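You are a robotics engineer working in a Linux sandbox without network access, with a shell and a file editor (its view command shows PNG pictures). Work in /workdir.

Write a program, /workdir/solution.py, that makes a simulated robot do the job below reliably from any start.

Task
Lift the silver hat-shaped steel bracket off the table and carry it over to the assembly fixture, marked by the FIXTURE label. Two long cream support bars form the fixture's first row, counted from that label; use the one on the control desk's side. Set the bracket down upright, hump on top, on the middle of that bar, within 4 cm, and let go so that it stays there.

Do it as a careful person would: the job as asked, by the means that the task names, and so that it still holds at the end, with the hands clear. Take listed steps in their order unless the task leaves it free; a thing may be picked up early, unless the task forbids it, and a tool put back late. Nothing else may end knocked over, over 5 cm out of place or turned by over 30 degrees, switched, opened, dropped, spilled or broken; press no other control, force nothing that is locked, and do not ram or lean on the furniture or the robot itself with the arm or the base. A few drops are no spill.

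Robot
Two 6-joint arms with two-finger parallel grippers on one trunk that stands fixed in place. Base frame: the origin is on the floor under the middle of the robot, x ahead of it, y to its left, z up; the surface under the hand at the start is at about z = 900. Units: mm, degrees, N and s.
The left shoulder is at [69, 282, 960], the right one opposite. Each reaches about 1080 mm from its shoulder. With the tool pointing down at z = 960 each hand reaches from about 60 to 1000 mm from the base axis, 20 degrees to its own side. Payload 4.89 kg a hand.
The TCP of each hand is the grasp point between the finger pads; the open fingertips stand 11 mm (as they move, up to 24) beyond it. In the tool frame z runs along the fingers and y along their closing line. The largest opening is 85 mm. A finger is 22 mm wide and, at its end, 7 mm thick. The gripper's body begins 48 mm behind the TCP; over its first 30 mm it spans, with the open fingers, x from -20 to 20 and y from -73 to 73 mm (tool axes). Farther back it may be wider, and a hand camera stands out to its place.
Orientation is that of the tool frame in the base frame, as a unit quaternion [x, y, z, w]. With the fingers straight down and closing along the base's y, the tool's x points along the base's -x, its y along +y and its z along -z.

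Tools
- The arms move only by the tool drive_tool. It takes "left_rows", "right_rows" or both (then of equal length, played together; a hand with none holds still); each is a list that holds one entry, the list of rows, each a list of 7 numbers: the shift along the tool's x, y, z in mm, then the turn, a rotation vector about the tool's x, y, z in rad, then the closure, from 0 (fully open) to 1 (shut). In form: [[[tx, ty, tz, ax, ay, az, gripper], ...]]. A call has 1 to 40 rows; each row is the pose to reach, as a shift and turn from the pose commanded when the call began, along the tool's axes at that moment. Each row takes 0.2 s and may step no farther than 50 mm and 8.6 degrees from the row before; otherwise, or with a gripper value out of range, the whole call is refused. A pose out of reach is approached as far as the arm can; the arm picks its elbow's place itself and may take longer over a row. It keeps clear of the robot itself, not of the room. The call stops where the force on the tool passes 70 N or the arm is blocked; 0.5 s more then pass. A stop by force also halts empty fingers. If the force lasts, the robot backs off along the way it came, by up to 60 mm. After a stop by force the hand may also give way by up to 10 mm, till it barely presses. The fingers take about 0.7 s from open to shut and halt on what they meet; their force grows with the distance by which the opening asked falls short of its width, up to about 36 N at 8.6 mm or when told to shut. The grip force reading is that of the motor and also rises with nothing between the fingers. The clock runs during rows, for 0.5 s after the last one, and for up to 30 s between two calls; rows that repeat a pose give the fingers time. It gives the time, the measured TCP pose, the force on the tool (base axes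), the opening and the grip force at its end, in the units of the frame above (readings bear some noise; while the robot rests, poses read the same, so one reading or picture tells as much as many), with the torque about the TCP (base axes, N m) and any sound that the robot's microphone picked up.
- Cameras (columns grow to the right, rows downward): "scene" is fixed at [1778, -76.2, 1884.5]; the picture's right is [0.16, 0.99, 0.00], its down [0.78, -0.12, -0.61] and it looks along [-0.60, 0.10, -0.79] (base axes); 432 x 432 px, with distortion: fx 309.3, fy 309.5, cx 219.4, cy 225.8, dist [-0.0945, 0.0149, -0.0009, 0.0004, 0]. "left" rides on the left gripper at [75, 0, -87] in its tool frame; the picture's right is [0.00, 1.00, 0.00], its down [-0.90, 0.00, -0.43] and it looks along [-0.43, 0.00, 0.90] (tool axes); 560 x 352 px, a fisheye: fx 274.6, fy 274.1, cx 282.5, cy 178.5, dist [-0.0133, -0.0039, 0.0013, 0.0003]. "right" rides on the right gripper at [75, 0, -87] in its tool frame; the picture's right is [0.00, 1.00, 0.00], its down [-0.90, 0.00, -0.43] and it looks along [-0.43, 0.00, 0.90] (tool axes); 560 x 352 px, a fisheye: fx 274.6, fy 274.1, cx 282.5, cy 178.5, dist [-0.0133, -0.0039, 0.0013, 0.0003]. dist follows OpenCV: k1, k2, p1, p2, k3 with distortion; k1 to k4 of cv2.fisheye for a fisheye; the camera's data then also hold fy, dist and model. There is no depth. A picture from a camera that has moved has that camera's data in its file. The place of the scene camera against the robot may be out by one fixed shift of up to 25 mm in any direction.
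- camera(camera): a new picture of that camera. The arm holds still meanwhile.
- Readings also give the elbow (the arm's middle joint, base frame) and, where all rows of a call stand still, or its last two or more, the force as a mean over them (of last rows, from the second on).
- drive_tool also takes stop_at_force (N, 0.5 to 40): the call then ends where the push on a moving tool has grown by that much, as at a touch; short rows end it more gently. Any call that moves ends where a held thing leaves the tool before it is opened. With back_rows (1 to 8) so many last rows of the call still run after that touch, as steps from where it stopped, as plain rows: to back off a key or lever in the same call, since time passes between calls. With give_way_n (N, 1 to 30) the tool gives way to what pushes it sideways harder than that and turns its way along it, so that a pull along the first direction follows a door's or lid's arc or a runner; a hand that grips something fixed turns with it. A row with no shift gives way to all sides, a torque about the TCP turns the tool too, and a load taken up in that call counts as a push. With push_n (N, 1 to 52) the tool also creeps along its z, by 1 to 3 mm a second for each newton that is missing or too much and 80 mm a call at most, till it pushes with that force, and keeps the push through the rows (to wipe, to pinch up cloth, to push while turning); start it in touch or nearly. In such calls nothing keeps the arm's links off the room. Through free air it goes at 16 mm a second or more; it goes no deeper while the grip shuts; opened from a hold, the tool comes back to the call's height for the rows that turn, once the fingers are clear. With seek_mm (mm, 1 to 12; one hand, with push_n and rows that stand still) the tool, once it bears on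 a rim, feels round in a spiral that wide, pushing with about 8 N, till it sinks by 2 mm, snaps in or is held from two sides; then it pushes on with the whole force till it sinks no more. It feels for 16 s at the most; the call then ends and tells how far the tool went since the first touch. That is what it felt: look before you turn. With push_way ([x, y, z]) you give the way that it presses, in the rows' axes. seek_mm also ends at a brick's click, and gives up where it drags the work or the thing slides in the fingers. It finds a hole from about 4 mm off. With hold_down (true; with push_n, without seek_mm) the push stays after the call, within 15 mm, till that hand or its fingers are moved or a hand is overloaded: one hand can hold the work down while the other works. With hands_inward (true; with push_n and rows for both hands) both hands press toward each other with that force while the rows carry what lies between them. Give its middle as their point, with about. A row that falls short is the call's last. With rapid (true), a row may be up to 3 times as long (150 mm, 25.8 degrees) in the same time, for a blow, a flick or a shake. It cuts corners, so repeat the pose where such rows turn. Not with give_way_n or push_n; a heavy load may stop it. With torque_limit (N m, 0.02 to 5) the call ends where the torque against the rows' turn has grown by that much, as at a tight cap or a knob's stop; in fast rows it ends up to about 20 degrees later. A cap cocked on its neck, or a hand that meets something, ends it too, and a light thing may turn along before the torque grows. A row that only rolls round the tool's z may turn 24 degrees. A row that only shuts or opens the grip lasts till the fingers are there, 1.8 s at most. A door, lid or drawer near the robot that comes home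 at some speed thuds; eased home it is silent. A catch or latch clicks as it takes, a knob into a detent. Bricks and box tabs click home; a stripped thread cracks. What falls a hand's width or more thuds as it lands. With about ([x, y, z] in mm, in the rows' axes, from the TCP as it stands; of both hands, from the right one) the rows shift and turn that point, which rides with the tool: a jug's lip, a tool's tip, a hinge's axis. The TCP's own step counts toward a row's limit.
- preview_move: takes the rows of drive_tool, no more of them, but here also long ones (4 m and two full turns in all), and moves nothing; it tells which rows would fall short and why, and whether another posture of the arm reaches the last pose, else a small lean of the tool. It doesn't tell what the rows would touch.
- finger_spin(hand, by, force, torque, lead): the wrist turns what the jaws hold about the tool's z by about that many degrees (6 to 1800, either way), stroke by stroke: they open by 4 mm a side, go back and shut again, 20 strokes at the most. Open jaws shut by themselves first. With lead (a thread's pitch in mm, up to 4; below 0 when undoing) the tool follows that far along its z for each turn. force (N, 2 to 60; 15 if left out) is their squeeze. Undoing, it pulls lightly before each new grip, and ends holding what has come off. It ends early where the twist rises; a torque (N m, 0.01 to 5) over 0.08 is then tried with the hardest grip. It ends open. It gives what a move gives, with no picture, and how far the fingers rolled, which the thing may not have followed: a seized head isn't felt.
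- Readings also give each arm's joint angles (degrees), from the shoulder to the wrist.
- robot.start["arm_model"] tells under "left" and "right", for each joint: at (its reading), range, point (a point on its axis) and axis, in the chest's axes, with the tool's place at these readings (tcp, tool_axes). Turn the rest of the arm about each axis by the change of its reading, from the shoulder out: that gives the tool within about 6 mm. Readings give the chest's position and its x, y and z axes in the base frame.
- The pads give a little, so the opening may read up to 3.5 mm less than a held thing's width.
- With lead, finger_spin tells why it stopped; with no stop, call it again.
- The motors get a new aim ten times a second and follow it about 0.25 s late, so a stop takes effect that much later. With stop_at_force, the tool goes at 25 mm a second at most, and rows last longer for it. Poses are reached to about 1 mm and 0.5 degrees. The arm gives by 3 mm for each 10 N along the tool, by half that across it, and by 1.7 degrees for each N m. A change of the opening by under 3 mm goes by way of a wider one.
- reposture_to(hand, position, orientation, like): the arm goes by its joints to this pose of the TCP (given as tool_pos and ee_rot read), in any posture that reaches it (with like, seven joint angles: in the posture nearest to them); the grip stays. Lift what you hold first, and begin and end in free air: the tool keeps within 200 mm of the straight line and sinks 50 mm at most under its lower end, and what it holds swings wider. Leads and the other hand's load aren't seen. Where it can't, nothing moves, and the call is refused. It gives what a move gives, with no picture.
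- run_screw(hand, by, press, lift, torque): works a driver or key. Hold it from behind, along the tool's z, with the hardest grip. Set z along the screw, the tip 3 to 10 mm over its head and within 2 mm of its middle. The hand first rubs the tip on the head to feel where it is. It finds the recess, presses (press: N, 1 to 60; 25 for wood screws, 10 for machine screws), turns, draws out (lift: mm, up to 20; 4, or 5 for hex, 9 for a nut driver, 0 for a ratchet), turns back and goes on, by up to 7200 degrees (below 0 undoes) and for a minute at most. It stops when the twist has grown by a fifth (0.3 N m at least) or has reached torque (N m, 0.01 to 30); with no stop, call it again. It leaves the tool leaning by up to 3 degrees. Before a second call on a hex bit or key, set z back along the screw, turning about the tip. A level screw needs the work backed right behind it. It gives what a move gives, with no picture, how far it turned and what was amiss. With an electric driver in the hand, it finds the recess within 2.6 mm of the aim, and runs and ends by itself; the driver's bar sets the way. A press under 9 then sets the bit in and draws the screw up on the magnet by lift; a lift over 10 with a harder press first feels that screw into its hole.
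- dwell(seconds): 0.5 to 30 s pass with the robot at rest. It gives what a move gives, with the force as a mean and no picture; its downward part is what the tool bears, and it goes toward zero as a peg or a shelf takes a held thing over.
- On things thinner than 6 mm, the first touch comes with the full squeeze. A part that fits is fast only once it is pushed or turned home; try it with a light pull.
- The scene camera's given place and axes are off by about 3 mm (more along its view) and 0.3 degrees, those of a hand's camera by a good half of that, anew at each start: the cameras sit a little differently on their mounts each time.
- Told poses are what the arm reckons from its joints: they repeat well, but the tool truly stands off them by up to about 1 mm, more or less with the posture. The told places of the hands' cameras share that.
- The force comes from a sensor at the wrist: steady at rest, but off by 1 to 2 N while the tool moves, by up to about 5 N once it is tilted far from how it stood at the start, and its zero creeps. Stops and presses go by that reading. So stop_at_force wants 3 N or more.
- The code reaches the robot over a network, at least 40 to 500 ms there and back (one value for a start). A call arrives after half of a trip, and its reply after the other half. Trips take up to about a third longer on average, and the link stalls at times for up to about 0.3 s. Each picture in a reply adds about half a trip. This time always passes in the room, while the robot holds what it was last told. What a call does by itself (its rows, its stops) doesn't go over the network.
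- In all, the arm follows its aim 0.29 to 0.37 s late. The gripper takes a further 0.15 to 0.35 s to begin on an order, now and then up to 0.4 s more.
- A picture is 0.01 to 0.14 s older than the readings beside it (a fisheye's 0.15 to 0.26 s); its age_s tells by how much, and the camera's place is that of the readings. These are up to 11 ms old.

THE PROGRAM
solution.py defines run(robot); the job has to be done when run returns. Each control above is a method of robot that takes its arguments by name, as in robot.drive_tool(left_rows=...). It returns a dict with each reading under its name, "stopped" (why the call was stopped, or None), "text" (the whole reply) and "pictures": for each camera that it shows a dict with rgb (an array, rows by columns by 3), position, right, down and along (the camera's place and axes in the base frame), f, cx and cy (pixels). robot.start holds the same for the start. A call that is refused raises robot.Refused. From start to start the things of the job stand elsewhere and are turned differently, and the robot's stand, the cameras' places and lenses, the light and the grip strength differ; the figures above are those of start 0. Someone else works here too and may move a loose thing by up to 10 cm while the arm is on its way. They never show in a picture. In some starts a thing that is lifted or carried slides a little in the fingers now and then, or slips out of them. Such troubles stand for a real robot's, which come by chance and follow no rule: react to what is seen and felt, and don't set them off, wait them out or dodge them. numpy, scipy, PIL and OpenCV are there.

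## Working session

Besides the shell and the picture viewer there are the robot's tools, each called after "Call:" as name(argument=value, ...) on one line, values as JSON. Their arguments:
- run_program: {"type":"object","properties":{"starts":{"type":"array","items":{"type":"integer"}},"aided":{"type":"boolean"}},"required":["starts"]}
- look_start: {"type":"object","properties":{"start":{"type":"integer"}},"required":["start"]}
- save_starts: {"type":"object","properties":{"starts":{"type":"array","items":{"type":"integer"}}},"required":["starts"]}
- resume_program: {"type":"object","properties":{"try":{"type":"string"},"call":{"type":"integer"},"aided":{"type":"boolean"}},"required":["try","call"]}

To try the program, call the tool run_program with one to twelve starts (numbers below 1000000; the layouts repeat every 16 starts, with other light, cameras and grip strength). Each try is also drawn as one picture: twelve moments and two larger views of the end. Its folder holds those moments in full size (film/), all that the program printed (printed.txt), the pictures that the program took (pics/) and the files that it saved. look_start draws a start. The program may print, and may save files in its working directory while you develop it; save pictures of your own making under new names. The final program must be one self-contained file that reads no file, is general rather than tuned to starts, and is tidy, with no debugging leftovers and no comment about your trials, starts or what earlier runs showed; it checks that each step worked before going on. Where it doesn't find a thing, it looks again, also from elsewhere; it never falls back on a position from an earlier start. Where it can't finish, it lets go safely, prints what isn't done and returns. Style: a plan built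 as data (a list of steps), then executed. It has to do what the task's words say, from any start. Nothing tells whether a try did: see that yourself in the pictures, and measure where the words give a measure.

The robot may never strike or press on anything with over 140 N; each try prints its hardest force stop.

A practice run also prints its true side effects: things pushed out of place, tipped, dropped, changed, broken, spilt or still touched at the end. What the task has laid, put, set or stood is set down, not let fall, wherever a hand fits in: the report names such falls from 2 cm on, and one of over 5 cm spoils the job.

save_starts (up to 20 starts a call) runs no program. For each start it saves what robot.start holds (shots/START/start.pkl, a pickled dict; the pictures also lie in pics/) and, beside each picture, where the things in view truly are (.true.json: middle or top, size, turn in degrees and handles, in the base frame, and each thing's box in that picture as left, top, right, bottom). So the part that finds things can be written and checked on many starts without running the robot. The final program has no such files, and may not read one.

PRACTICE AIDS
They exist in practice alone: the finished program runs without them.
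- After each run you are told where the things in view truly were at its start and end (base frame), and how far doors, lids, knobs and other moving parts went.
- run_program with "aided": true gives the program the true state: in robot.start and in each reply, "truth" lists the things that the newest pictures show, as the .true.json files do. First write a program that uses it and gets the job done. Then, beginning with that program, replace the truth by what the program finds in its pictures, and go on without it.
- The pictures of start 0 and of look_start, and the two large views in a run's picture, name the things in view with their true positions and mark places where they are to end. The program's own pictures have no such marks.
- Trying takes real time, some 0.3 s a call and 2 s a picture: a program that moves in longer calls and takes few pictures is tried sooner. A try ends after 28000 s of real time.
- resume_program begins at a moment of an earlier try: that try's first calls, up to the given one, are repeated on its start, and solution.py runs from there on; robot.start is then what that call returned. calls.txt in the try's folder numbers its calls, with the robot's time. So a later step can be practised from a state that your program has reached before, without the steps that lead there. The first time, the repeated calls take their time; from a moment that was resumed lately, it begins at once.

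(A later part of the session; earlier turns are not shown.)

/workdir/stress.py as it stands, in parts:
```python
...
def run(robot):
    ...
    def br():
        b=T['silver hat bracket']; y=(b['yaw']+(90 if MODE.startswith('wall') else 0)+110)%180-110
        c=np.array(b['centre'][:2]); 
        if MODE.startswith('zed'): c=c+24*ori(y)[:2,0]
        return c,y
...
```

Call:
run_program(starts=[1,6,7], aided=true)

```text
start 1: the program ran to its end; ended at 83 s after 47 calls; force stops 0; side effects: bracket tipped; silver hat bracket was let fall 5 cm into its place; picture: runs/007_start1/film.png
truly, at the start (base frame, mm): silver hat bracket middle [297.0, 197.0, 911.0], turned -76.0 degrees; assembly fixture top [1070.0, 180.0, 970.0], turned -90.0 degrees; black hat bracket middle [360.0, -60.0, 911.0], turned -90.0 degrees; fixture clamp switch middle [533.0, -290.0, 988.0], turned to 0.0 degrees (shut 0.0, open 90.0); front left clamp arm middle [770.0, 542.0, 1136.0], turned to 115.0 degrees (shut 0.0, open 115.0); main switch middle [625.0, -290.0, 988.0], turned to 90.0 degrees (shut 0.0, open 90.0); front right clamp arm middle [770.0, -182.0, 1136.0], turned to 115.0 degrees (shut 0.0, open 115.0); gun test button middle [533.0, -390.0, 983.0], slid to -0.0 (shut 0.0, open 4.0)
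truly, at the end (base frame, mm): silver hat bracket middle [364.0, 238.0, 922.0], turned -33.0 degrees; assembly fixture top [1070.0, 180.0, 970.0], turned -90.0 degrees; black hat bracket middle [360.0, -60.0, 911.0], turned -90.0 degrees
truly, parts that move: fixture clamp switch turns from 0 (shut) to 90 (open) degrees: 0 at the start, 0 to 0 on the way, 0 at the end; front left clamp arm turns from 0 (shut) to 115 (open) degrees: 115 at the start, 115 to 115 on the way, 115 at the end; main switch turns from 0 (shut) to 90 (open) degrees: 90 at the start, 90 to 90 on the way, 90 at the end; front right clamp arm turns from 0 (shut) to 115 (open) degrees: 115 at the start, 115 to 115 on the way, 115 at the end; gun test button slides from 0 (shut) to 4 (open) mm: -0 at the start, -0 to -0 on the way, -0 at the end
0 [43.6, 13.7] LOST t 3.6 [280.0, 202.0, 911.0] -105.0 0
1 [43.6, 13.6] LOST t 6.5 [341.0, 146.0, 911.0] -44.0 0
2 [43.6, 12.9] LOST t 6.0 [398.0, 108.0, 911.0] 31.0 0
3 [43.6, 13.3] LOST t 7.5 [364.0, 238.0, 922.0] -33.0 90

start 6: the program ran to its end; ended at 167 s after 100 calls; force stops 0; side effects: none; picture: runs/007_start6/film.png
truly, at the start (base frame, mm): silver hat bracket middle [273.0, 104.0, 911.0], turned -61.0 degrees; assembly fixture top [1020.0, 180.0, 970.0], turned -90.0 degrees; fixture clamp switch middle [483.0, -290.0, 988.0], turned to 0.0 degrees (shut 0.0, open 90.0); front right clamp arm middle [720.0, -183.0, 1136.0], turned to 115.0 degrees (shut 0.0, open 115.0); main switch middle [575.0, -290.0, 988.0], turned to 90.0 degrees (shut 0.0, open 90.0); front left clamp arm middle [720.0, 542.0, 1136.0], turned to 115.0 degrees (shut 0.0, open 115.0); black hat bracket middle [384.0, -120.0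, 911.0], turned -90.0 degrees; gun test button middle [483.0, -390.0, 983.0], slid to -0.0 (shut 0.0, open 4.0); far clamp switch middle [575.0, -390.0, 988.0], turned to 90.0 degrees (shut 0.0, open 90.0); reset button middle [483.0, -490.0, 983.0], slid to -0.0 (shut 0.0, open 4.0); emergency stop button middle [575.0, -490.0, 1001.0], slid to 0.0 (shut 0.0, open 8.0)
truly, at the end (base frame, mm): silver hat bracket middle [321.0, 216.0, 911.0], turned -14.0 degrees; assembly fixture top [1020.0, 180.0, 970.0], turned -90.0 degrees; black hat bracket middle [384.0, -120.0, 911.0], turned -90.0 degrees
truly, parts that move: fixture clamp switch turns from 0 (shut) to 90 (open) degrees: 0 at the start, 0 to 0 on the way, 0 at the end; front right clamp arm turns from 0 (shut) to 115 (open) degrees: 115 at the start, 115 to 115 on the way, 115 at the end; main switch turns from 0 (shut) to 90 (open) degrees: 90 at the start, 90 to 90 on the way, 90 at the end; front left clamp arm turns from 0 (shut) to 115 (open) degrees: 115 at the start, 115 to 115 on the way, 115 at the end; gun test button slides from 0 (shut) to 4 (open) mm: -0 at the start, -0 to -0 on the way, -0 at the end; far clamp switch turns from 0 (shut) to 90 (open) degrees: 90 at the start, 90 to 90 on the way, 90 at the end; reset button slides from 0 (shut) to 4 (open) mm: -0 at the start, -0 to -0 on the way, -0 at the end; emergency stop button slides from 0 (shut) to 8 (open) mm: 0 at the start, 0 to 0 on the way, 0 at the end
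0 [43.6, 13.4] LOST t 3.4 [245.0, 95.0, 911.0] -88.0 0
1 [43.6, 13.4] ok
2 [43.6, 13.4, (4.6, [0, 0, 20], 0, 43.6), (6.7, [0, 0, 26], 0, 44.0)] ok
3 [43.6, 13.3] LOST t 7.3 [301.0, 224.0, 911.0] -29.0 0
4 [43.6, 13.9] ok
5 [43.6, 13.3] LOST t 4.2 [315.0, 193.0, 911.0] -29.0 0
6 [43.6, 13.6] LOST t 9.1 [320.0, 215.0, 911.0] -14.0 0
7 [43.6, 11.5] LOST t 2.9 [321.0, 216.0, 911.0] -14.0 0

start 7: the program ran to its end; ended at 191 s after 108 calls; force stops 0; side effects: none; picture: runs/007_start7/film.png
truly, at the start (base frame, mm): silver hat bracket middle [414.0, 7.0, 911.0], turned 149.0 degrees; assembly fixture top [1020.0, 130.0, 970.0], turned -90.0 degrees; front right clamp arm middle [720.0, -233.0, 1136.0], turned to 115.0 degrees (shut 0.0, open 115.0); main switch middle [575.0, -340.0, 988.0], turned to 90.0 degrees (shut 0.0, open 90.0); fixture clamp switch middle [483.0, -340.0, 988.0], turned to 0.0 degrees (shut 0.0, open 90.0); far clamp switch middle [575.0, -440.0, 988.0], turned to 90.0 degrees (shut 0.0, open 90.0); gun test button middle [483.0, -440.0, 983.0], slid to -0.0 (shut 0.0, open 4.0); emergency stop button middle [575.0, -540.0, 1001.0], slid to 0.0 (shut 0.0, open 8.0); front left clamp arm middle [720.0, 492.0, 1136.0], turned to 115.0 degrees (shut 0.0, open 115.0); reset button middle [483.0, -540.0, 983.0], slid to -0.0 (shut 0.0, open 4.0); sponge middle [850.0, -370.0, 916.0]; air valve lever middle [530.0, -641.0, 1069.0], turned to 90.0 degrees (shut 0.0, open 90.0); middle right clamp arm middle [1020.0, -233.0, 1136.0], turned to 115.0 degrees (shut 0.0, open 115.0); black hat bracket middle [310.0, -39.0, 911.0], turned -90.0 degrees; degreaser bottle middle [820.0, -610.0, 1035.0], turned 110.0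 degrees; degreaser bottle trigger middle [832.0, -645.0, 1125.0], turned to -0.0 degrees (shut 0.0, open 20.0)
truly, at the end (base frame, mm): silver hat bracket middle [319.0, 144.0, 911.0], turned 160.0 degrees; assembly fixture top [1020.0, 130.0, 970.0], turned -90.0 degrees; black hat bracket middle [310.0, -39.0, 911.0], turned -90.0 degrees
truly, parts that move: front right clamp arm turns from 0 (shut) to 115 (open) degrees: 115 at the start, 115 to 115 on the way, 115 at the end; main switch turns from 0 (shut) to 90 (open) degrees: 90 at the start, 90 to 90 on the way, 90 at the end; fixture clamp switch turns from 0 (shut) to 90 (open) degrees: 0 at the start, 0 to 0 on the way, 0 at the end; far clamp switch turns from 0 (shut) to 90 (open) degrees: 90 at the start, 90 to 90 on the way, 90 at the end; gun test button slides from 0 (shut) to 4 (open) mm: -0 at the start, -0 to -0 on the way, -0 at the end; emergency stop button slides from 0 (shut) to 8 (open) mm: 0 at the start, 0 to 0 on the way, 0 at the end; front left clamp arm turns from 0 (shut) to 115 (open) degrees: 115 at the start, 115 to 115 on the way, 115 at the end; reset button slides from 0 (shut) to 4 (open) mm: -0 at the start, -0 to -0 on the way, -0 at the end
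0 [43.7, 8.1] LOST t 9.9 [294.0, 158.0, 911.0] 145.0 0
1 [43.7, 9.0] LOST t 3.3 [293.0, 158.0, 911.0] 144.0 0
2 [43.7, 8.1] ok
3 [43.7, 8.7] ok
4 [43.7, 7.9, (6.9, [0, 0, 18], 0, 43.7)] LOST t 9.4 [309.0, 168.0, 911.0] 153.0 0
5 [43.7, 7.9] LOST t 3.3 [308.0, 167.0, 911.0] 156.0 0
6 [43.7, 8.0, (5.2, [1, 0, 20], 1, 43.7)] ok
7 [43.7, 7.7, (5.0, [0, 0, 18], 0, 43.7)] ok
```

```bash
cd /workdir; sed 's/@MODE@/edge/' stress.py > solution.py
```

```text
(no output)
```

Call:
run_program(starts=[1,6,7], aided=true)

```text
start 1: the program ran to its end; ended at 131 s after 79 calls; force stops 0; side effects: bracket tipped; silver hat bracket was let fall 4 cm into its place; picture: runs/008_start1/film.png
truly, at the start (base frame, mm): silver hat bracket middle [297.0, 197.0, 911.0], turned -76.0 degrees; assembly fixture top [1070.0, 180.0, 970.0], turned -90.0 degrees; black hat bracket middle [360.0, -60.0, 911.0], turned -90.0 degrees; fixture clamp switch middle [533.0, -290.0, 988.0], turned to 0.0 degrees (shut 0.0, open 90.0); front left clamp arm middle [770.0, 542.0, 1136.0], turned to 115.0 degrees (shut 0.0, open 115.0); main switch middle [625.0, -290.0, 988.0], turned to 90.0 degrees (shut 0.0, open 90.0); front right clamp arm middle [770.0, -182.0, 1136.0], turned to 115.0 degrees (shut 0.0, open 115.0); gun test button middle [533.0, -390.0, 983.0], slid to -0.0 (shut 0.0, open 4.0)
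truly, at the end (base frame, mm): silver hat bracket middle [365.0, 188.0, 922.0], turned -49.0 degrees; assembly fixture top [1070.0, 180.0, 970.0], turned -90.0 degrees; black hat bracket middle [360.0, -60.0, 911.0], turned -90.0 degrees
truly, parts that move: fixture clamp switch turns from 0 (shut) to 90 (open) degrees: 0 at the start, 0 to 0 on the way, 0 at the end; front left clamp arm turns from 0 (shut) to 115 (open) degrees: 115 at the start, 115 to 115 on the way, 115 at the end; main switch turns from 0 (shut) to 90 (open) degrees: 90 at the start, 90 to 90 on the way, 90 at the end; front right clamp arm turns from 0 (shut) to 115 (open) degrees: 115 at the start, 115 to 115 on the way, 115 at the end; gun test button slides from 0 (shut) to 4 (open) mm: -0 at the start, -0 to -0 on the way, -0 at the end
0 [43.6, 34.7] ok
1 [43.6, 35.4] ok
2 [43.6, 34.8] LOST t 5.5 [396.0, 111.0, 911.0] -4.0 0
3 [43.6, 34.8] ok
4 [43.6, 35.1] LOST t 2.5 [370.0, 194.0, 911.0] -20.0 0
5 [43.6, 34.4] LOST t 3.8 [365.0, 188.0, 922.0] -49.0 90

start 6: the program ran to its end; ended at 47 s after 28 calls; force stops 0; side effects: bracket tipped; silver hat bracket was let fall 5 cm into its place; picture: runs/008_start6/film.png
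truly, at the start (base frame, mm): silver hat bracket middle [273.0, 104.0, 911.0], turned -61.0 degrees; assembly fixture top [1020.0, 180.0, 970.0], turned -90.0 degrees; fixture clamp switch middle [483.0, -290.0, 988.0], turned to 0.0 degrees (shut 0.0, open 90.0); front right clamp arm middle [720.0, -183.0, 1136.0], turned to 115.0 degrees (shut 0.0, open 115.0); main switch middle [575.0, -290.0, 988.0], turned to 90.0 degrees (shut 0.0, open 90.0); front left clamp arm middle [720.0, 542.0, 1136.0], turned to 115.0 degrees (shut 0.0, open 115.0); black hat bracket middle [384.0, -120.0, 911.0], turned -90.0 degrees; gun test button middle [483.0, -390.0, 983.0], slid to -0.0 (shut 0.0, open 4.0); far clamp switch middle [575.0, -390.0, 988.0], turned to 90.0 degrees (shut 0.0, open 90.0); reset button middle [483.0, -490.0, 983.0], slid to -0.0 (shut 0.0, open 4.0); emergency stop button middle [575.0, -490.0, 1001.0], slid to 0.0 (shut 0.0, open 8.0)
truly, at the end (base frame, mm): silver hat bracket middle [352.0, 87.0, 922.0], turned -55.0 degrees; assembly fixture top [1020.0, 180.0, 970.0], turned -90.0 degrees; black hat bracket middle [384.0, -120.0, 911.0], turned -90.0 degrees; fixture clamp switch middle [483.0, -290.0, 988.0], turned to 0.0 degrees (shut 0.0, open 90.0)
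truly, parts that move: fixture clamp switch turns from 0 (shut) to 90 (open) degrees: 0 at the start, 0 to 0 on the way, 0 at the end; front right clamp arm turns from 0 (shut) to 115 (open) degrees: 115 at the start, 115 to 115 on the way, 115 at the end; main switch turns from 0 (shut) to 90 (open) degrees: 90 at the start, 90 to 90 on the way, 90 at the end; front left clamp arm turns from 0 (shut) to 115 (open) degrees: 115 at the start, 115 to 115 on the way, 115 at the end; gun test button slides from 0 (shut) to 4 (open) mm: -0 at the start, -0 to -0 on the way, -0 at the end; far clamp switch turns from 0 (shut) to 90 (open) degrees: 90 at the start, 90 to 90 on the way, 90 at the end; reset button slides from 0 (shut) to 4 (open) mm: -0 at the start, -0 to -0 on the way, -0 at the end; emergency stop button slides from 0 (shut) to 8 (open) mm: 0 at the start, 0 to 0 on the way, 0 at the end
0 [43.6, 34.7, (7.6, [1, 0, 24], 0, 43.6)] ok
1 [43.6, 34.8] LOST t 4.6 [352.0, 87.0, 922.0] -55.0 90

start 7: the program ran to its end; ended at 203 s after 112 calls; force stops 0; side effects: bracket was dropped, not set down; silver hat bracket was let fall 6 cm into its place; picture: runs/008_start7/film.png
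truly, at the start (base frame, mm): silver hat bracket middle [414.0, 7.0, 911.0], turned 149.0 degrees; assembly fixture top [1020.0, 130.0, 970.0], turned -90.0 degrees; front right clamp arm middle [720.0, -233.0, 1136.0], turned to 115.0 degrees (shut 0.0, open 115.0); main switch middle [575.0, -340.0, 988.0], turned to 90.0 degrees (shut 0.0, open 90.0); fixture clamp switch middle [483.0, -340.0, 988.0], turned to 0.0 degrees (shut 0.0, open 90.0); far clamp switch middle [575.0, -440.0, 988.0], turned to 90.0 degrees (shut 0.0, open 90.0); gun test button middle [483.0, -440.0, 983.0], slid to -0.0 (shut 0.0, open 4.0); emergency stop button middle [575.0, -540.0, 1001.0], slid to 0.0 (shut 0.0, open 8.0); front left clamp arm middle [720.0, 492.0, 1136.0], turned to 115.0 degrees (shut 0.0, open 115.0); reset button middle [483.0, -540.0, 983.0], slid to -0.0 (shut 0.0, open 4.0); sponge middle [850.0, -370.0, 916.0]; air valve lever middle [530.0, -641.0, 1069.0], turned to 90.0 degrees (shut 0.0, open 90.0); middle right clamp arm middle [1020.0, -233.0, 1136.0], turned to 115.0 degrees (shut 0.0, open 115.0); black hat bracket middle [310.0, -39.0, 911.0], turned -90.0 degrees; degreaser bottle middle [820.0, -610.0, 1035.0], turned 110.0 degrees; degreaser bottle trigger middle [832.0, -645.0, 1125.0], turned to -0.0 degrees (shut 0.0, open 20.0)
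truly, at the end (base frame, mm): silver hat bracket middle [351.0, 63.0, 911.0], turned 147.0 degrees; assembly fixture top [1020.0, 130.0, 970.0], turned -90.0 degrees; black hat bracket middle [310.0, -39.0, 911.0], turned -90.0 degrees; fixture clamp switch middle [483.0, -340.0, 988.0], turned to 0.0 degrees (shut 0.0, open 90.0)
truly, parts that move: front right clamp arm turns from 0 (shut) to 115 (open) degrees: 115 at the start, 115 to 115 on the way, 115 at the end; main switch turns from 0 (shut) to 90 (open) degrees: 90 at the start, 90 to 90 on the way, 90 at the end; fixture clamp switch turns from 0 (shut) to 90 (open) degrees: 0 at the start, 0 to 0 on the way, 0 at the end; far clamp switch turns from 0 (shut) to 90 (open) degrees: 90 at the start, 90 to 90 on the way, 90 at the end; gun test button slides from 0 (shut) to 4 (open) mm: -0 at the start, -0 to -0 on the way, -0 at the end; emergency stop button slides from 0 (shut) to 8 (open) mm: 0 at the start, 0 to 0 on the way, 0 at the end; front left clamp arm turns from 0 (shut) to 115 (open) degrees: 115 at the start, 115 to 115 on the way, 115 at the end; reset button slides from 0 (shut) to 4 (open) mm: -0 at the start, -0 to -0 on the way, -0 at the end
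0 [43.7, 26.9] ok
1 [43.7, 26.6, (4.9, [1, -1, 21], 1, 43.7)] ok
2 [43.7, 26.3] LOST t 9.0 [310.0, 144.0, 911.0] 153.0 0
3 [43.7, 26.8] ok
4 [43.7, 26.5] LOST t 7.3 [288.0, 206.0, 911.0] 157.0 0
5 [43.7, 26.0, (9.2, [1, 0, 18], 1, 43.7), (11.1, [1, 0, 21], 0, 43.7)] ok
6 [43.7, 26.5, (4.9, [1, -1, 19], 1, 43.7)] ok
7 [43.7, 26.9] LOST t 6.0 [351.0, 63.0, 911.0] 147.0 0
```

```bash
cd /workdir; sed -i 's/c=c+24\*ori/c=c+15*ori/' stress.py; sed 's/@MODE@/zed/' stress.py > solution.py
```

```text
(no output)
```

Call:
run_program(starts=[1,6,7], aided=true)

```text
start 1: the program ran to its end; ended at 151 s after 88 calls; force stops 0; side effects: bracket tipped; picture: runs/009_start1/film.png
truly, at the start (base frame, mm): silver hat bracket middle [297.0, 197.0, 911.0], turned -76.0 degrees; assembly fixture top [1070.0, 180.0, 970.0], turned -90.0 degrees; black hat bracket middle [360.0, -60.0, 911.0], turned -90.0 degrees; fixture clamp switch middle [533.0, -290.0, 988.0], turned to 0.0 degrees (shut 0.0, open 90.0); front left clamp arm middle [770.0, 542.0, 1136.0], turned to 115.0 degrees (shut 0.0, open 115.0); main switch middle [625.0, -290.0, 988.0], turned to 90.0 degrees (shut 0.0, open 90.0); front right clamp arm middle [770.0, -182.0, 1136.0], turned to 115.0 degrees (shut 0.0, open 115.0); gun test button middle [533.0, -390.0, 983.0], slid to -0.0 (shut 0.0, open 4.0)
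truly, at the end (base frame, mm): silver hat bracket middle [366.0, 164.0, 911.0], turned -112.0 degrees; assembly fixture top [1070.0, 180.0, 970.0], turned -90.0 degrees; black hat bracket middle [360.0, -60.0, 911.0], turned -90.0 degrees; fixture clamp switch middle [533.0, -290.0, 988.0], turned to 0.0 degrees (shut 0.0, open 90.0)
truly, parts that move: fixture clamp switch turns from 0 (shut) to 90 (open) degrees: 0 at the start, 0 to 0 on the way, 0 at the end; front left clamp arm turns from 0 (shut) to 115 (open) degrees: 115 at the start, 115 to 115 on the way, 115 at the end; main switch turns from 0 (shut) to 90 (open) degrees: 90 at the start, 90 to 90 on the way, 90 at the end; front right clamp arm turns from 0 (shut) to 115 (open) degrees: 115 at the start, 115 to 115 on the way, 115 at the end; gun test button slides from 0 (shut) to 4 (open) mm: -0 at the start, -0 to -0 on the way, -0 at the end
0 [44.0, 34.8] LOST t 6.0 [364.0, 177.0, 911.0] -45.0 0
1 [44.0, 34.8] LOST t 6.0 [374.0, 98.0, 911.0] 11.0 0
2 [44.0, 34.4, (9.2, [-16, 5, 45], 0, 44.0)] ok
3 [44.0, 34.6] LOST t 5.9 [410.0, 116.0, 911.0] -8.0 0
4 [44.0, 34.2] ok
5 [44.0, 35.0] LOST t 3.6 [384.0, 188.0, 911.0] -18.0 0
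6 [44.0, 34.9] LOST t 5.6 [366.0, 164.0, 911.0] -112.0 180

start 6: the program ran to its end; ended at 160 s after 96 calls; force stops 0; side effects: none; picture: runs/009_start6/film.png
truly, at the start (base frame, mm): silver hat bracket middle [273.0, 104.0, 911.0], turned -61.0 degrees; assembly fixture top [1020.0, 180.0, 970.0], turned -90.0 degrees; fixture clamp switch middle [483.0, -290.0, 988.0], turned to 0.0 degrees (shut 0.0, open 90.0); front right clamp arm middle [720.0, -183.0, 1136.0], turned to 115.0 degrees (shut 0.0, open 115.0); main switch middle [575.0, -290.0, 988.0], turned to 90.0 degrees (shut 0.0, open 90.0); front left clamp arm middle [720.0, 542.0, 1136.0], turned to 115.0 degrees (shut 0.0, open 115.0); black hat bracket middle [384.0, -120.0, 911.0], turned -90.0 degrees; gun test button middle [483.0, -390.0, 983.0], slid to -0.0 (shut 0.0, open 4.0); far clamp switch middle [575.0, -390.0, 988.0], turned to 90.0 degrees (shut 0.0, open 90.0); reset button middle [483.0, -490.0, 983.0], slid to -0.0 (shut 0.0, open 4.0); emergency stop button middle [575.0, -490.0, 1001.0], slid to 0.0 (shut 0.0, open 8.0)
truly, at the end (base frame, mm): silver hat bracket middle [335.0, 188.0, 911.0], turned -20.0 degrees; assembly fixture top [1020.0, 180.0, 970.0], turned -90.0 degrees; black hat bracket middle [384.0, -120.0, 911.0], turned -90.0 degrees
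truly, parts that move: fixture clamp switch turns from 0 (shut) to 90 (open) degrees: 0 at the start, 0 to 0 on the way, 0 at the end; front right clamp arm turns from 0 (shut) to 115 (open) degrees: 115 at the start, 115 to 115 on the way, 115 at the end; main switch turns from 0 (shut) to 90 (open) degrees: 90 at the start, 90 to 90 on the way, 90 at the end; front left clamp arm turns from 0 (shut) to 115 (open) degrees: 115 at the start, 115 to 115 on the way, 115 at the end; gun test button slides from 0 (shut) to 4 (open) mm: -0 at the start, -0 to -0 on the way, -0 at the end; far clamp switch turns from 0 (shut) to 90 (open) degrees: 90 at the start, 90 to 90 on the way, 90 at the end; reset button slides from 0 (shut) to 4 (open) mm: -0 at the start, -0 to -0 on the way, -0 at the end; emergency stop button slides from 0 (shut) to 8 (open) mm: 0 at the start, 0 to 0 on the way, 0 at the end
0 [44.0, 34.7] LOST t 2.7 [273.0, 103.0, 911.0] -61.0 0
1 [44.0, 34.7] LOST t 5.6 [312.0, 91.0, 911.0] -31.0 0
2 [44.0, 34.7] ok
3 [44.0, 34.3] LOST t 3.7 [310.0, 187.0, 911.0] -32.0 0
4 [44.0, 34.5, (6.7, [-16, 0, 16], 3, 44.0), (8.2, [-15, 0, 15], 3, 44.0), (9.7, [-15, 0, 15], 3, 44.0)] ok
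5 [44.0, 34.4] LOST t 2.7 [335.0, 189.0, 911.0] -21.0 0
6 [44.0, 34.7] LOST t 4.0 [325.0, 194.0, 911.0] -22.0 0
7 [44.0, 34.4, (6.7, [-16, 0, 15], 4, 44.0), (8.1, [-16, 0, 16], 3, 44.0), (9.6, [-15, 0, 15], 3, 44.0)] ok

start 7: the program ran to its end; ended at 148 s after 82 calls; force stops 0; side effects: bracket tipped; picture: runs/009_start7/film.png
truly, at the start (base frame, mm): silver hat bracket middle [414.0, 7.0, 911.0], turned 149.0 degrees; assembly fixture top [1020.0, 130.0, 970.0], turned -90.0 degrees; front right clamp arm middle [720.0, -233.0, 1136.0], turned to 115.0 degrees (shut 0.0, open 115.0); main switch middle [575.0, -340.0, 988.0], turned to 90.0 degrees (shut 0.0, open 90.0); fixture clamp switch middle [483.0, -340.0, 988.0], turned to 0.0 degrees (shut 0.0, open 90.0); far clamp switch middle [575.0, -440.0, 988.0], turned to 90.0 degrees (shut 0.0, open 90.0); gun test button middle [483.0, -440.0, 983.0], slid to -0.0 (shut 0.0, open 4.0); emergency stop button middle [575.0, -540.0, 1001.0], slid to 0.0 (shut 0.0, open 8.0); front left clamp arm middle [720.0, 492.0, 1136.0], turned to 115.0 degrees (shut 0.0, open 115.0); reset button middle [483.0, -540.0, 983.0], slid to -0.0 (shut 0.0, open 4.0); sponge middle [850.0, -370.0, 916.0]; air valve lever middle [530.0, -641.0, 1069.0], turned to 90.0 degrees (shut 0.0, open 90.0); middle right clamp arm middle [1020.0, -233.0, 1136.0], turned to 115.0 degrees (shut 0.0, open 115.0); black hat bracket middle [310.0, -39.0, 911.0], turned -90.0 degrees; degreaser bottle middle [820.0, -610.0, 1035.0], turned 110.0 degrees; degreaser bottle trigger middle [832.0, -645.0, 1125.0], turned to -0.0 degrees (shut 0.0, open 20.0)
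truly, at the end (base frame, mm): silver hat bracket middle [363.0, 100.0, 922.0], turned 120.0 degrees; assembly fixture top [1020.0, 130.0, 970.0], turned -90.0 degrees; black hat bracket middle [314.0, -38.0, 911.0], turned -83.0 degrees; fixture clamp switch middle [483.0, -340.0, 988.0], turned to 0.0 degrees (shut 0.0, open 90.0)
truly, parts that move: front right clamp arm turns from 0 (shut) to 115 (open) degrees: 115 at the start, 115 to 115 on the way, 115 at the end; main switch turns from 0 (shut) to 90 (open) degrees: 90 at the start, 90 to 90 on the way, 90 at the end; fixture clamp switch turns from 0 (shut) to 90 (open) degrees: 0 at the start, 0 to 0 on the way, 0 at the end; far clamp switch turns from 0 (shut) to 90 (open) degrees: 90 at the start, 90 to 90 on the way, 90 at the end; gun test button slides from 0 (shut) to 4 (open) mm: -0 at the start, -0 to -0 on the way, -0 at the end; emergency stop button slides from 0 (shut) to 8 (open) mm: 0 at the start, 0 to 0 on the way, 0 at the end; front left clamp arm turns from 0 (shut) to 115 (open) degrees: 115 at the start, 115 to 115 on the way, 115 at the end; reset button slides from 0 (shut) to 4 (open) mm: -0 at the start, -0 to -0 on the way, -0 at the end
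0 [43.9, 26.4] ok
1 [43.9, 26.8] LOST t 5.1 [325.0, 32.0, 911.0] -173.0 0
2 [43.9, 25.9] LOST t 7.1 [350.0, 82.0, 911.0] 172.0 0
3 [43.9, 26.9, (7.3, [-16, 0, 15], 3, 43.9), (8.9, [-15, 0, 15], 3, 43.9), (10.8, [-15, 0, 15], 3, 43.9)] ok
4 [43.9, 26.8, (7.2, [-14, 0, 16], 3, 43.9), (10.7, [-14, 0, 16], 3, 43.9)] ok
5 [43.9, 27.2] LOST t 5.8 [363.0, 100.0, 922.0] 120.0 90
```

```bash
cd /workdir && ls -la && cat cam.py && cat explore2.py && ls runs
```

```text
total 22940
drwxr-xr-x  6 agent agent    4096 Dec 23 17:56 .
drwxr-xr-x 22 root  root     4096 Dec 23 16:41 ..
-rw-r--r--  1 agent agent 4288257 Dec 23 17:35 a.png
-rw-r--r--  1 agent agent 5274323 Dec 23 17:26 b.png
-rw-r--r--  1 agent agent    1733 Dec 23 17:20 cam.py
-rw-r--r--  1 agent agent    5180 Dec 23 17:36 explore2.py
-rw-r--r--  1 agent agent 4340599 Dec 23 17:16 m_left.png
-rw-r--r--  1 agent agent 4676450 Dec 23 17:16 m_right.png
-rw-r--r--  1 agent agent 4852438 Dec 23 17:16 m_scene.png
-rw-r--r--  1 agent agent     604 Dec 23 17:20 mont.py
drwxr-xr-x  2 agent agent    4096 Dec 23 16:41 pics
drwxr-xr-x 30 agent agent    4096 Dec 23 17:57 runs
drwxr-xr-x 18 agent agent    4096 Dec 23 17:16 shots
-rw-r--r--  1 agent agent    4000 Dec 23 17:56 solution.py
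drwxr-xr-x  3 agent agent    4096 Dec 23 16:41 start0
-rw-r--r--  1 agent agent    4003 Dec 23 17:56 stress.py
-rw-r--r--  1 agent agent     765 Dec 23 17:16 summ.py
import numpy as np, cv2, json, glob
from PIL import Image
def load(path):
    d=json.load(open(path.replace('.png','.json')))
    for k in ['position','right','down','along','dist']: d[k]=np.array(d[k],float)
    d['rgb']=np.array(Image.open(path).convert('RGB')); return d
def project(pic,P):
    d=np.asarray(P,float)-pic['position']
    x,y,z=d@pic['right'],d@pic['down'],d@pic['along']
    k=pic['dist']
    if pic['model']=='fisheye':
        r=np.maximum(np.hypot(x,y),1e-9); t=np.arctan2(r,z); t2=t*t
        s=t*(1+t2*(k[0]+t2*(k[1]+t2*(k[2]+t2*k[3]))))/r
        u,v=x*s,y*s
    else:
        x,y=x/z,y/z; r2=x*x+y*y; g=1+r2*(k[0]+r2*(k[1]+r2*k[4]))
        u=x*g+2*k[2]*x*y+k[3]*(r2+2*x*x); v=y*g+k[2]*(r2+2*y*y)+2*k[3]*x*y
    return np.stack([pic['cx']+pic['f']*u,pic['cy']+pic['fy']*v],-1)
def ray(pic,uv):
    uv=np.asarray(uv,float); x=(uv[...,0]-pic['cx'])/pic['f']; y=(uv[...,1]-pic['cy'])/pic['fy']
    k=pic['dist']; r=np.maximum(np.hypot(x,y),1e-9); t=r.copy()
    for _ in range(8):
        t2=t*t; t=r/(1+t2*(k[0]+t2*(k[1]+t2*(k[2]+t2*k[3]))))
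    s=np.sin(t)/r
    return (x*s)[...,None]*pic['right']+(y*s)[...,None]*pic['down']+np.cos(t)[...,None]*pic['along']
def hit(pic,uv,z):
    d=ray(pic,uv); return pic['position']+d*((z-pic['position'][2])/d[...,2])[...,None]
def tri(obs):
    A=np.zeros((3,3));b=np.zeros(3)
    for p,uv in obs:
        d=ray(p,uv);M=np.eye(3)-np.outer(d,d);A+=M;b+=M@p['position']
    return np.linalg.solve(A,b)
def ortho(pic,x0,x1,y0,y1,z,res):
    X,Y=np.meshgrid(np.arange(x0,x1,res),np.arange(y0,y1,res),indexing='ij')
    uv=project(pic,np.stack([X,Y,np.full_like(X,z,dtype=float)],-1)).astype(np.float32)
    return cv2.remap(pic['rgb'],uv[...,0],uv[...,1],cv2.INTER_CUBIC)
import numpy as np, pickle, time
from scipy.spatial.transform import Rotation as Rot
DOWN=np.diag([-1.,1,-1])
def ori(yaw,lean=0,roll=0): return Rot.from_euler('x',roll,degrees=True).as_matrix()@Rot.from_euler('z',yaw,degrees=True).as_matrix()@Rot.from_euler('y',-lean,degrees=True).as_matrix()@DOWN
class Lost(Exception): pass
def run(robot):
    st=dict(robot.start); log=[]; T={}; full=open('full.txt','w')
    def upd(r):
        st.update(r)
        for t in r.get('truth',[]): T[t['name']]=t
        return r
    upd(robot.start)
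    def rows(h,p,R,g,n=None,step=40):
        p0=np.array(st[h+'_tool_pos']);R0=Rot.from_quat(st[h+'_ee_rot']).as_matrix()
        d=R0.T@(np.array(p)-p0); w=Rot.from_matrix(R0.T@R).as_rotvec()
        m=int(max(1,np.ceil(np.linalg.norm(d)/step),np.ceil(np.degrees(np.linalg.norm(w))/8)))
        n=n or m
        return [[*(d*(i/n)),*(w*(i/n)),g] for i in range(1,n+1)],m
    def go(h,p,R,g=0,step=40,hold=0,**k):
        rr=rows(h,p,R,g,step=step)[0]; rr=rr+[rr[-1]]*hold
        r=upd(robot.drive_tool(**{h+'_rows':[rr]},**k))
        b=T.get('silver hat bracket',dict(centre=0,yaw=0,tilt=0))
        print(r['clock'],h,np.round(p).astype(int),'->',r[h+'_tool_pos'],r['stopped'],'gap',r[h+'_finger_gap'],r[h+'_grasp_force'],r[h+'_wrist_force'],'B',b['centre'],b['yaw'],b['tilt'],r.get('heard'),r[h+'_joint angles'],file=full)
        if r['stopped'] and 'blocked' in r['stopped']: print(r['text']); raise StopIteration
        if not k and not r['stopped'] and np.linalg.norm(np.array(p)-r[h+'_tool_pos'])>5: print('SHORT',p,r[h+'_tool_pos'])
        return r
    def both(pl,Rl,pr,Rr):
        n=max(rows('left',pl,Rl,0)[1],rows('right',pr,Rr,0)[1])
        r=upd(robot.drive_tool(left_rows=[rows('left',pl,Rl,0,n)[0]],right_rows=[rows('right',pr,Rr,0,n)[0]]))
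    def pic(h,tag):
        r=upd(robot.camera(camera=h)); log.append((tag,h,r['pictures'][h],{k:v for k,v in r.items() if k!='pictures'},dict(T)))
    def br():
        b=T['silver hat bracket']; y=(b['yaw']+90)%180-90
        return np.array(b['centre'][:2]),y
    try:
        both([560,220,1240],ori(0,20),[560,-160,1240],ori(0,20)); pic('left','fix'); pic('right','fix')
        both([300,220,1220],ori(0),[300,-200,1220],ori(0)); pic('left','survey'); pic('right','survey')
        F=np.array(T['assembly fixture']['top']); bar=F+[-300,-186,5]
        c,y=br()
        dl,dr=np.hypot(*(bar[:2]+[0,21]-[60,420])),np.hypot(*(bar[:2]+[0,21]-[60,-420]))
        h='left' if dr>850 or (dl<850 and c[1]>0) else 'right'
        o='right' if h=='left' else 'left'; s=1 if h=='left' else -1
        go(o,[400,-s*300,1450],ori(0))
        go(h,bar+[-90,0,190],ori(0,10)); pic(h,'bar')
        go(h,bar+[-90,90*s,190],ori(0,10)); pic(h,'bar')
        for attempt in range(3):
          try:
            c,y=br(); go(h,[*c,1130],ori(y)); pic(h,'high')
            for _ in range(4):
                c,y=br(); go(h,[*c,1020],ori(y),.22); pic(h,'mid')
                if np.linalg.norm(br()[0]-c)>3: print('moved mid',c,y,br()); continue
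                go(h,[*c,960],ori(y),.22); pic(h,'low')
                if np.linalg.norm(br()[0]-c)>3: print('moved low',c,y,br()); go(h,[*c,1020],ori(y),.22); continue
                r=go(h,[*c,926],ori(y),.22,stop_at_force=8); pic(h,'at')
                if r['stopped']: print('TOUCH',r[h+'_tool_pos']); raise StopIteration
                if np.linalg.norm(br()[0]-c)>3: print('moved at',c,y,br()); go(h,[*c,1020],ori(y),.22); continue
                break
            go(h,[*c,926],ori(y),1,hold=3); pic(h,'grip')
            def carry(p,R,**k):
                r=go(h,p,R,1,**k); pic(h,'held')
                b=T['silver hat bracket']
                rel=Rot.from_quat(st[h+'_ee_rot']).as_matrix().T@(np.array(b['centre'])-st[h+'_tool_pos'])
                if r[h+'_finger_gap']<35:
                    robot.dwell(seconds=1); pic(h,'lost'); b=T['silver hat bracket']; print('LOST from',c,y,'hand',np.round(st[h+'_tool_pos']),'at',b['centre'],b['yaw'],b['tilt'],'rel bar',np.array(b['centre'])-bar)
                    go(h,[*st[h+'_tool_pos'][:2],1110],R,0,hold=3); pic(h,'lost')
                    if b['tilt']>3 or b['centre'][0]-bar[0]>-100: raise StopIteration
                    raise Lost
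                if np.linalg.norm(rel-[0,0,15.5])>2.5: print('slid',np.round(rel,1),b['tilt'],b['yaw'])
            carry([*c,1040],ori(y))
            carry([min(c[0]+60,bar[0]-300),bar[1]+135,1040],ori(-90 if y<0 else 0))
            carry([bar[0]-130,bar[1]+135,1040],ori(-90))
            Rp=ori(-90,0,-5); n=-Rp[:,2]
            carry(bar+n*60,Rp)
            carry(bar+n*42,Rp)
            go(h,bar+n*10,Rp,1,stop_at_force=4,step=3); pic(h,'down')
            p=np.array(st[h+'_tool_pos'])
            go(h,p,Rp,.22,hold=3); pic(h,'open')
            go(h,p+n*45,Rp,.22); pic(h,'placed')
            go(h,p+[-40,0,90],Rp,0); pic(h,'placed')
            go(h,bar+[-90,0,190],ori(0,10)); pic(h,'placed')
            b=T['silver hat bracket']; print('END',h,np.array(b['centre'])-bar,b['yaw'],b['tilt'])
            break
          except Lost: pass
    except StopIteration: pass
    pickle.dump(log,open('log.pkl','wb')); full.close()
002_start0
003_start0
003_start1
003_start3
004_start1
004_start2
004_start3
004_start4
004_start5
004_start6
004_start7
004_start9
005_start0
005_start1
005_start6
005_start7
006_start1
006_start6
006_start7
007_start1
007_start6
007_start7
008_start1
008_start6
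008_start7
009_start1
009_start6
009_start7
```

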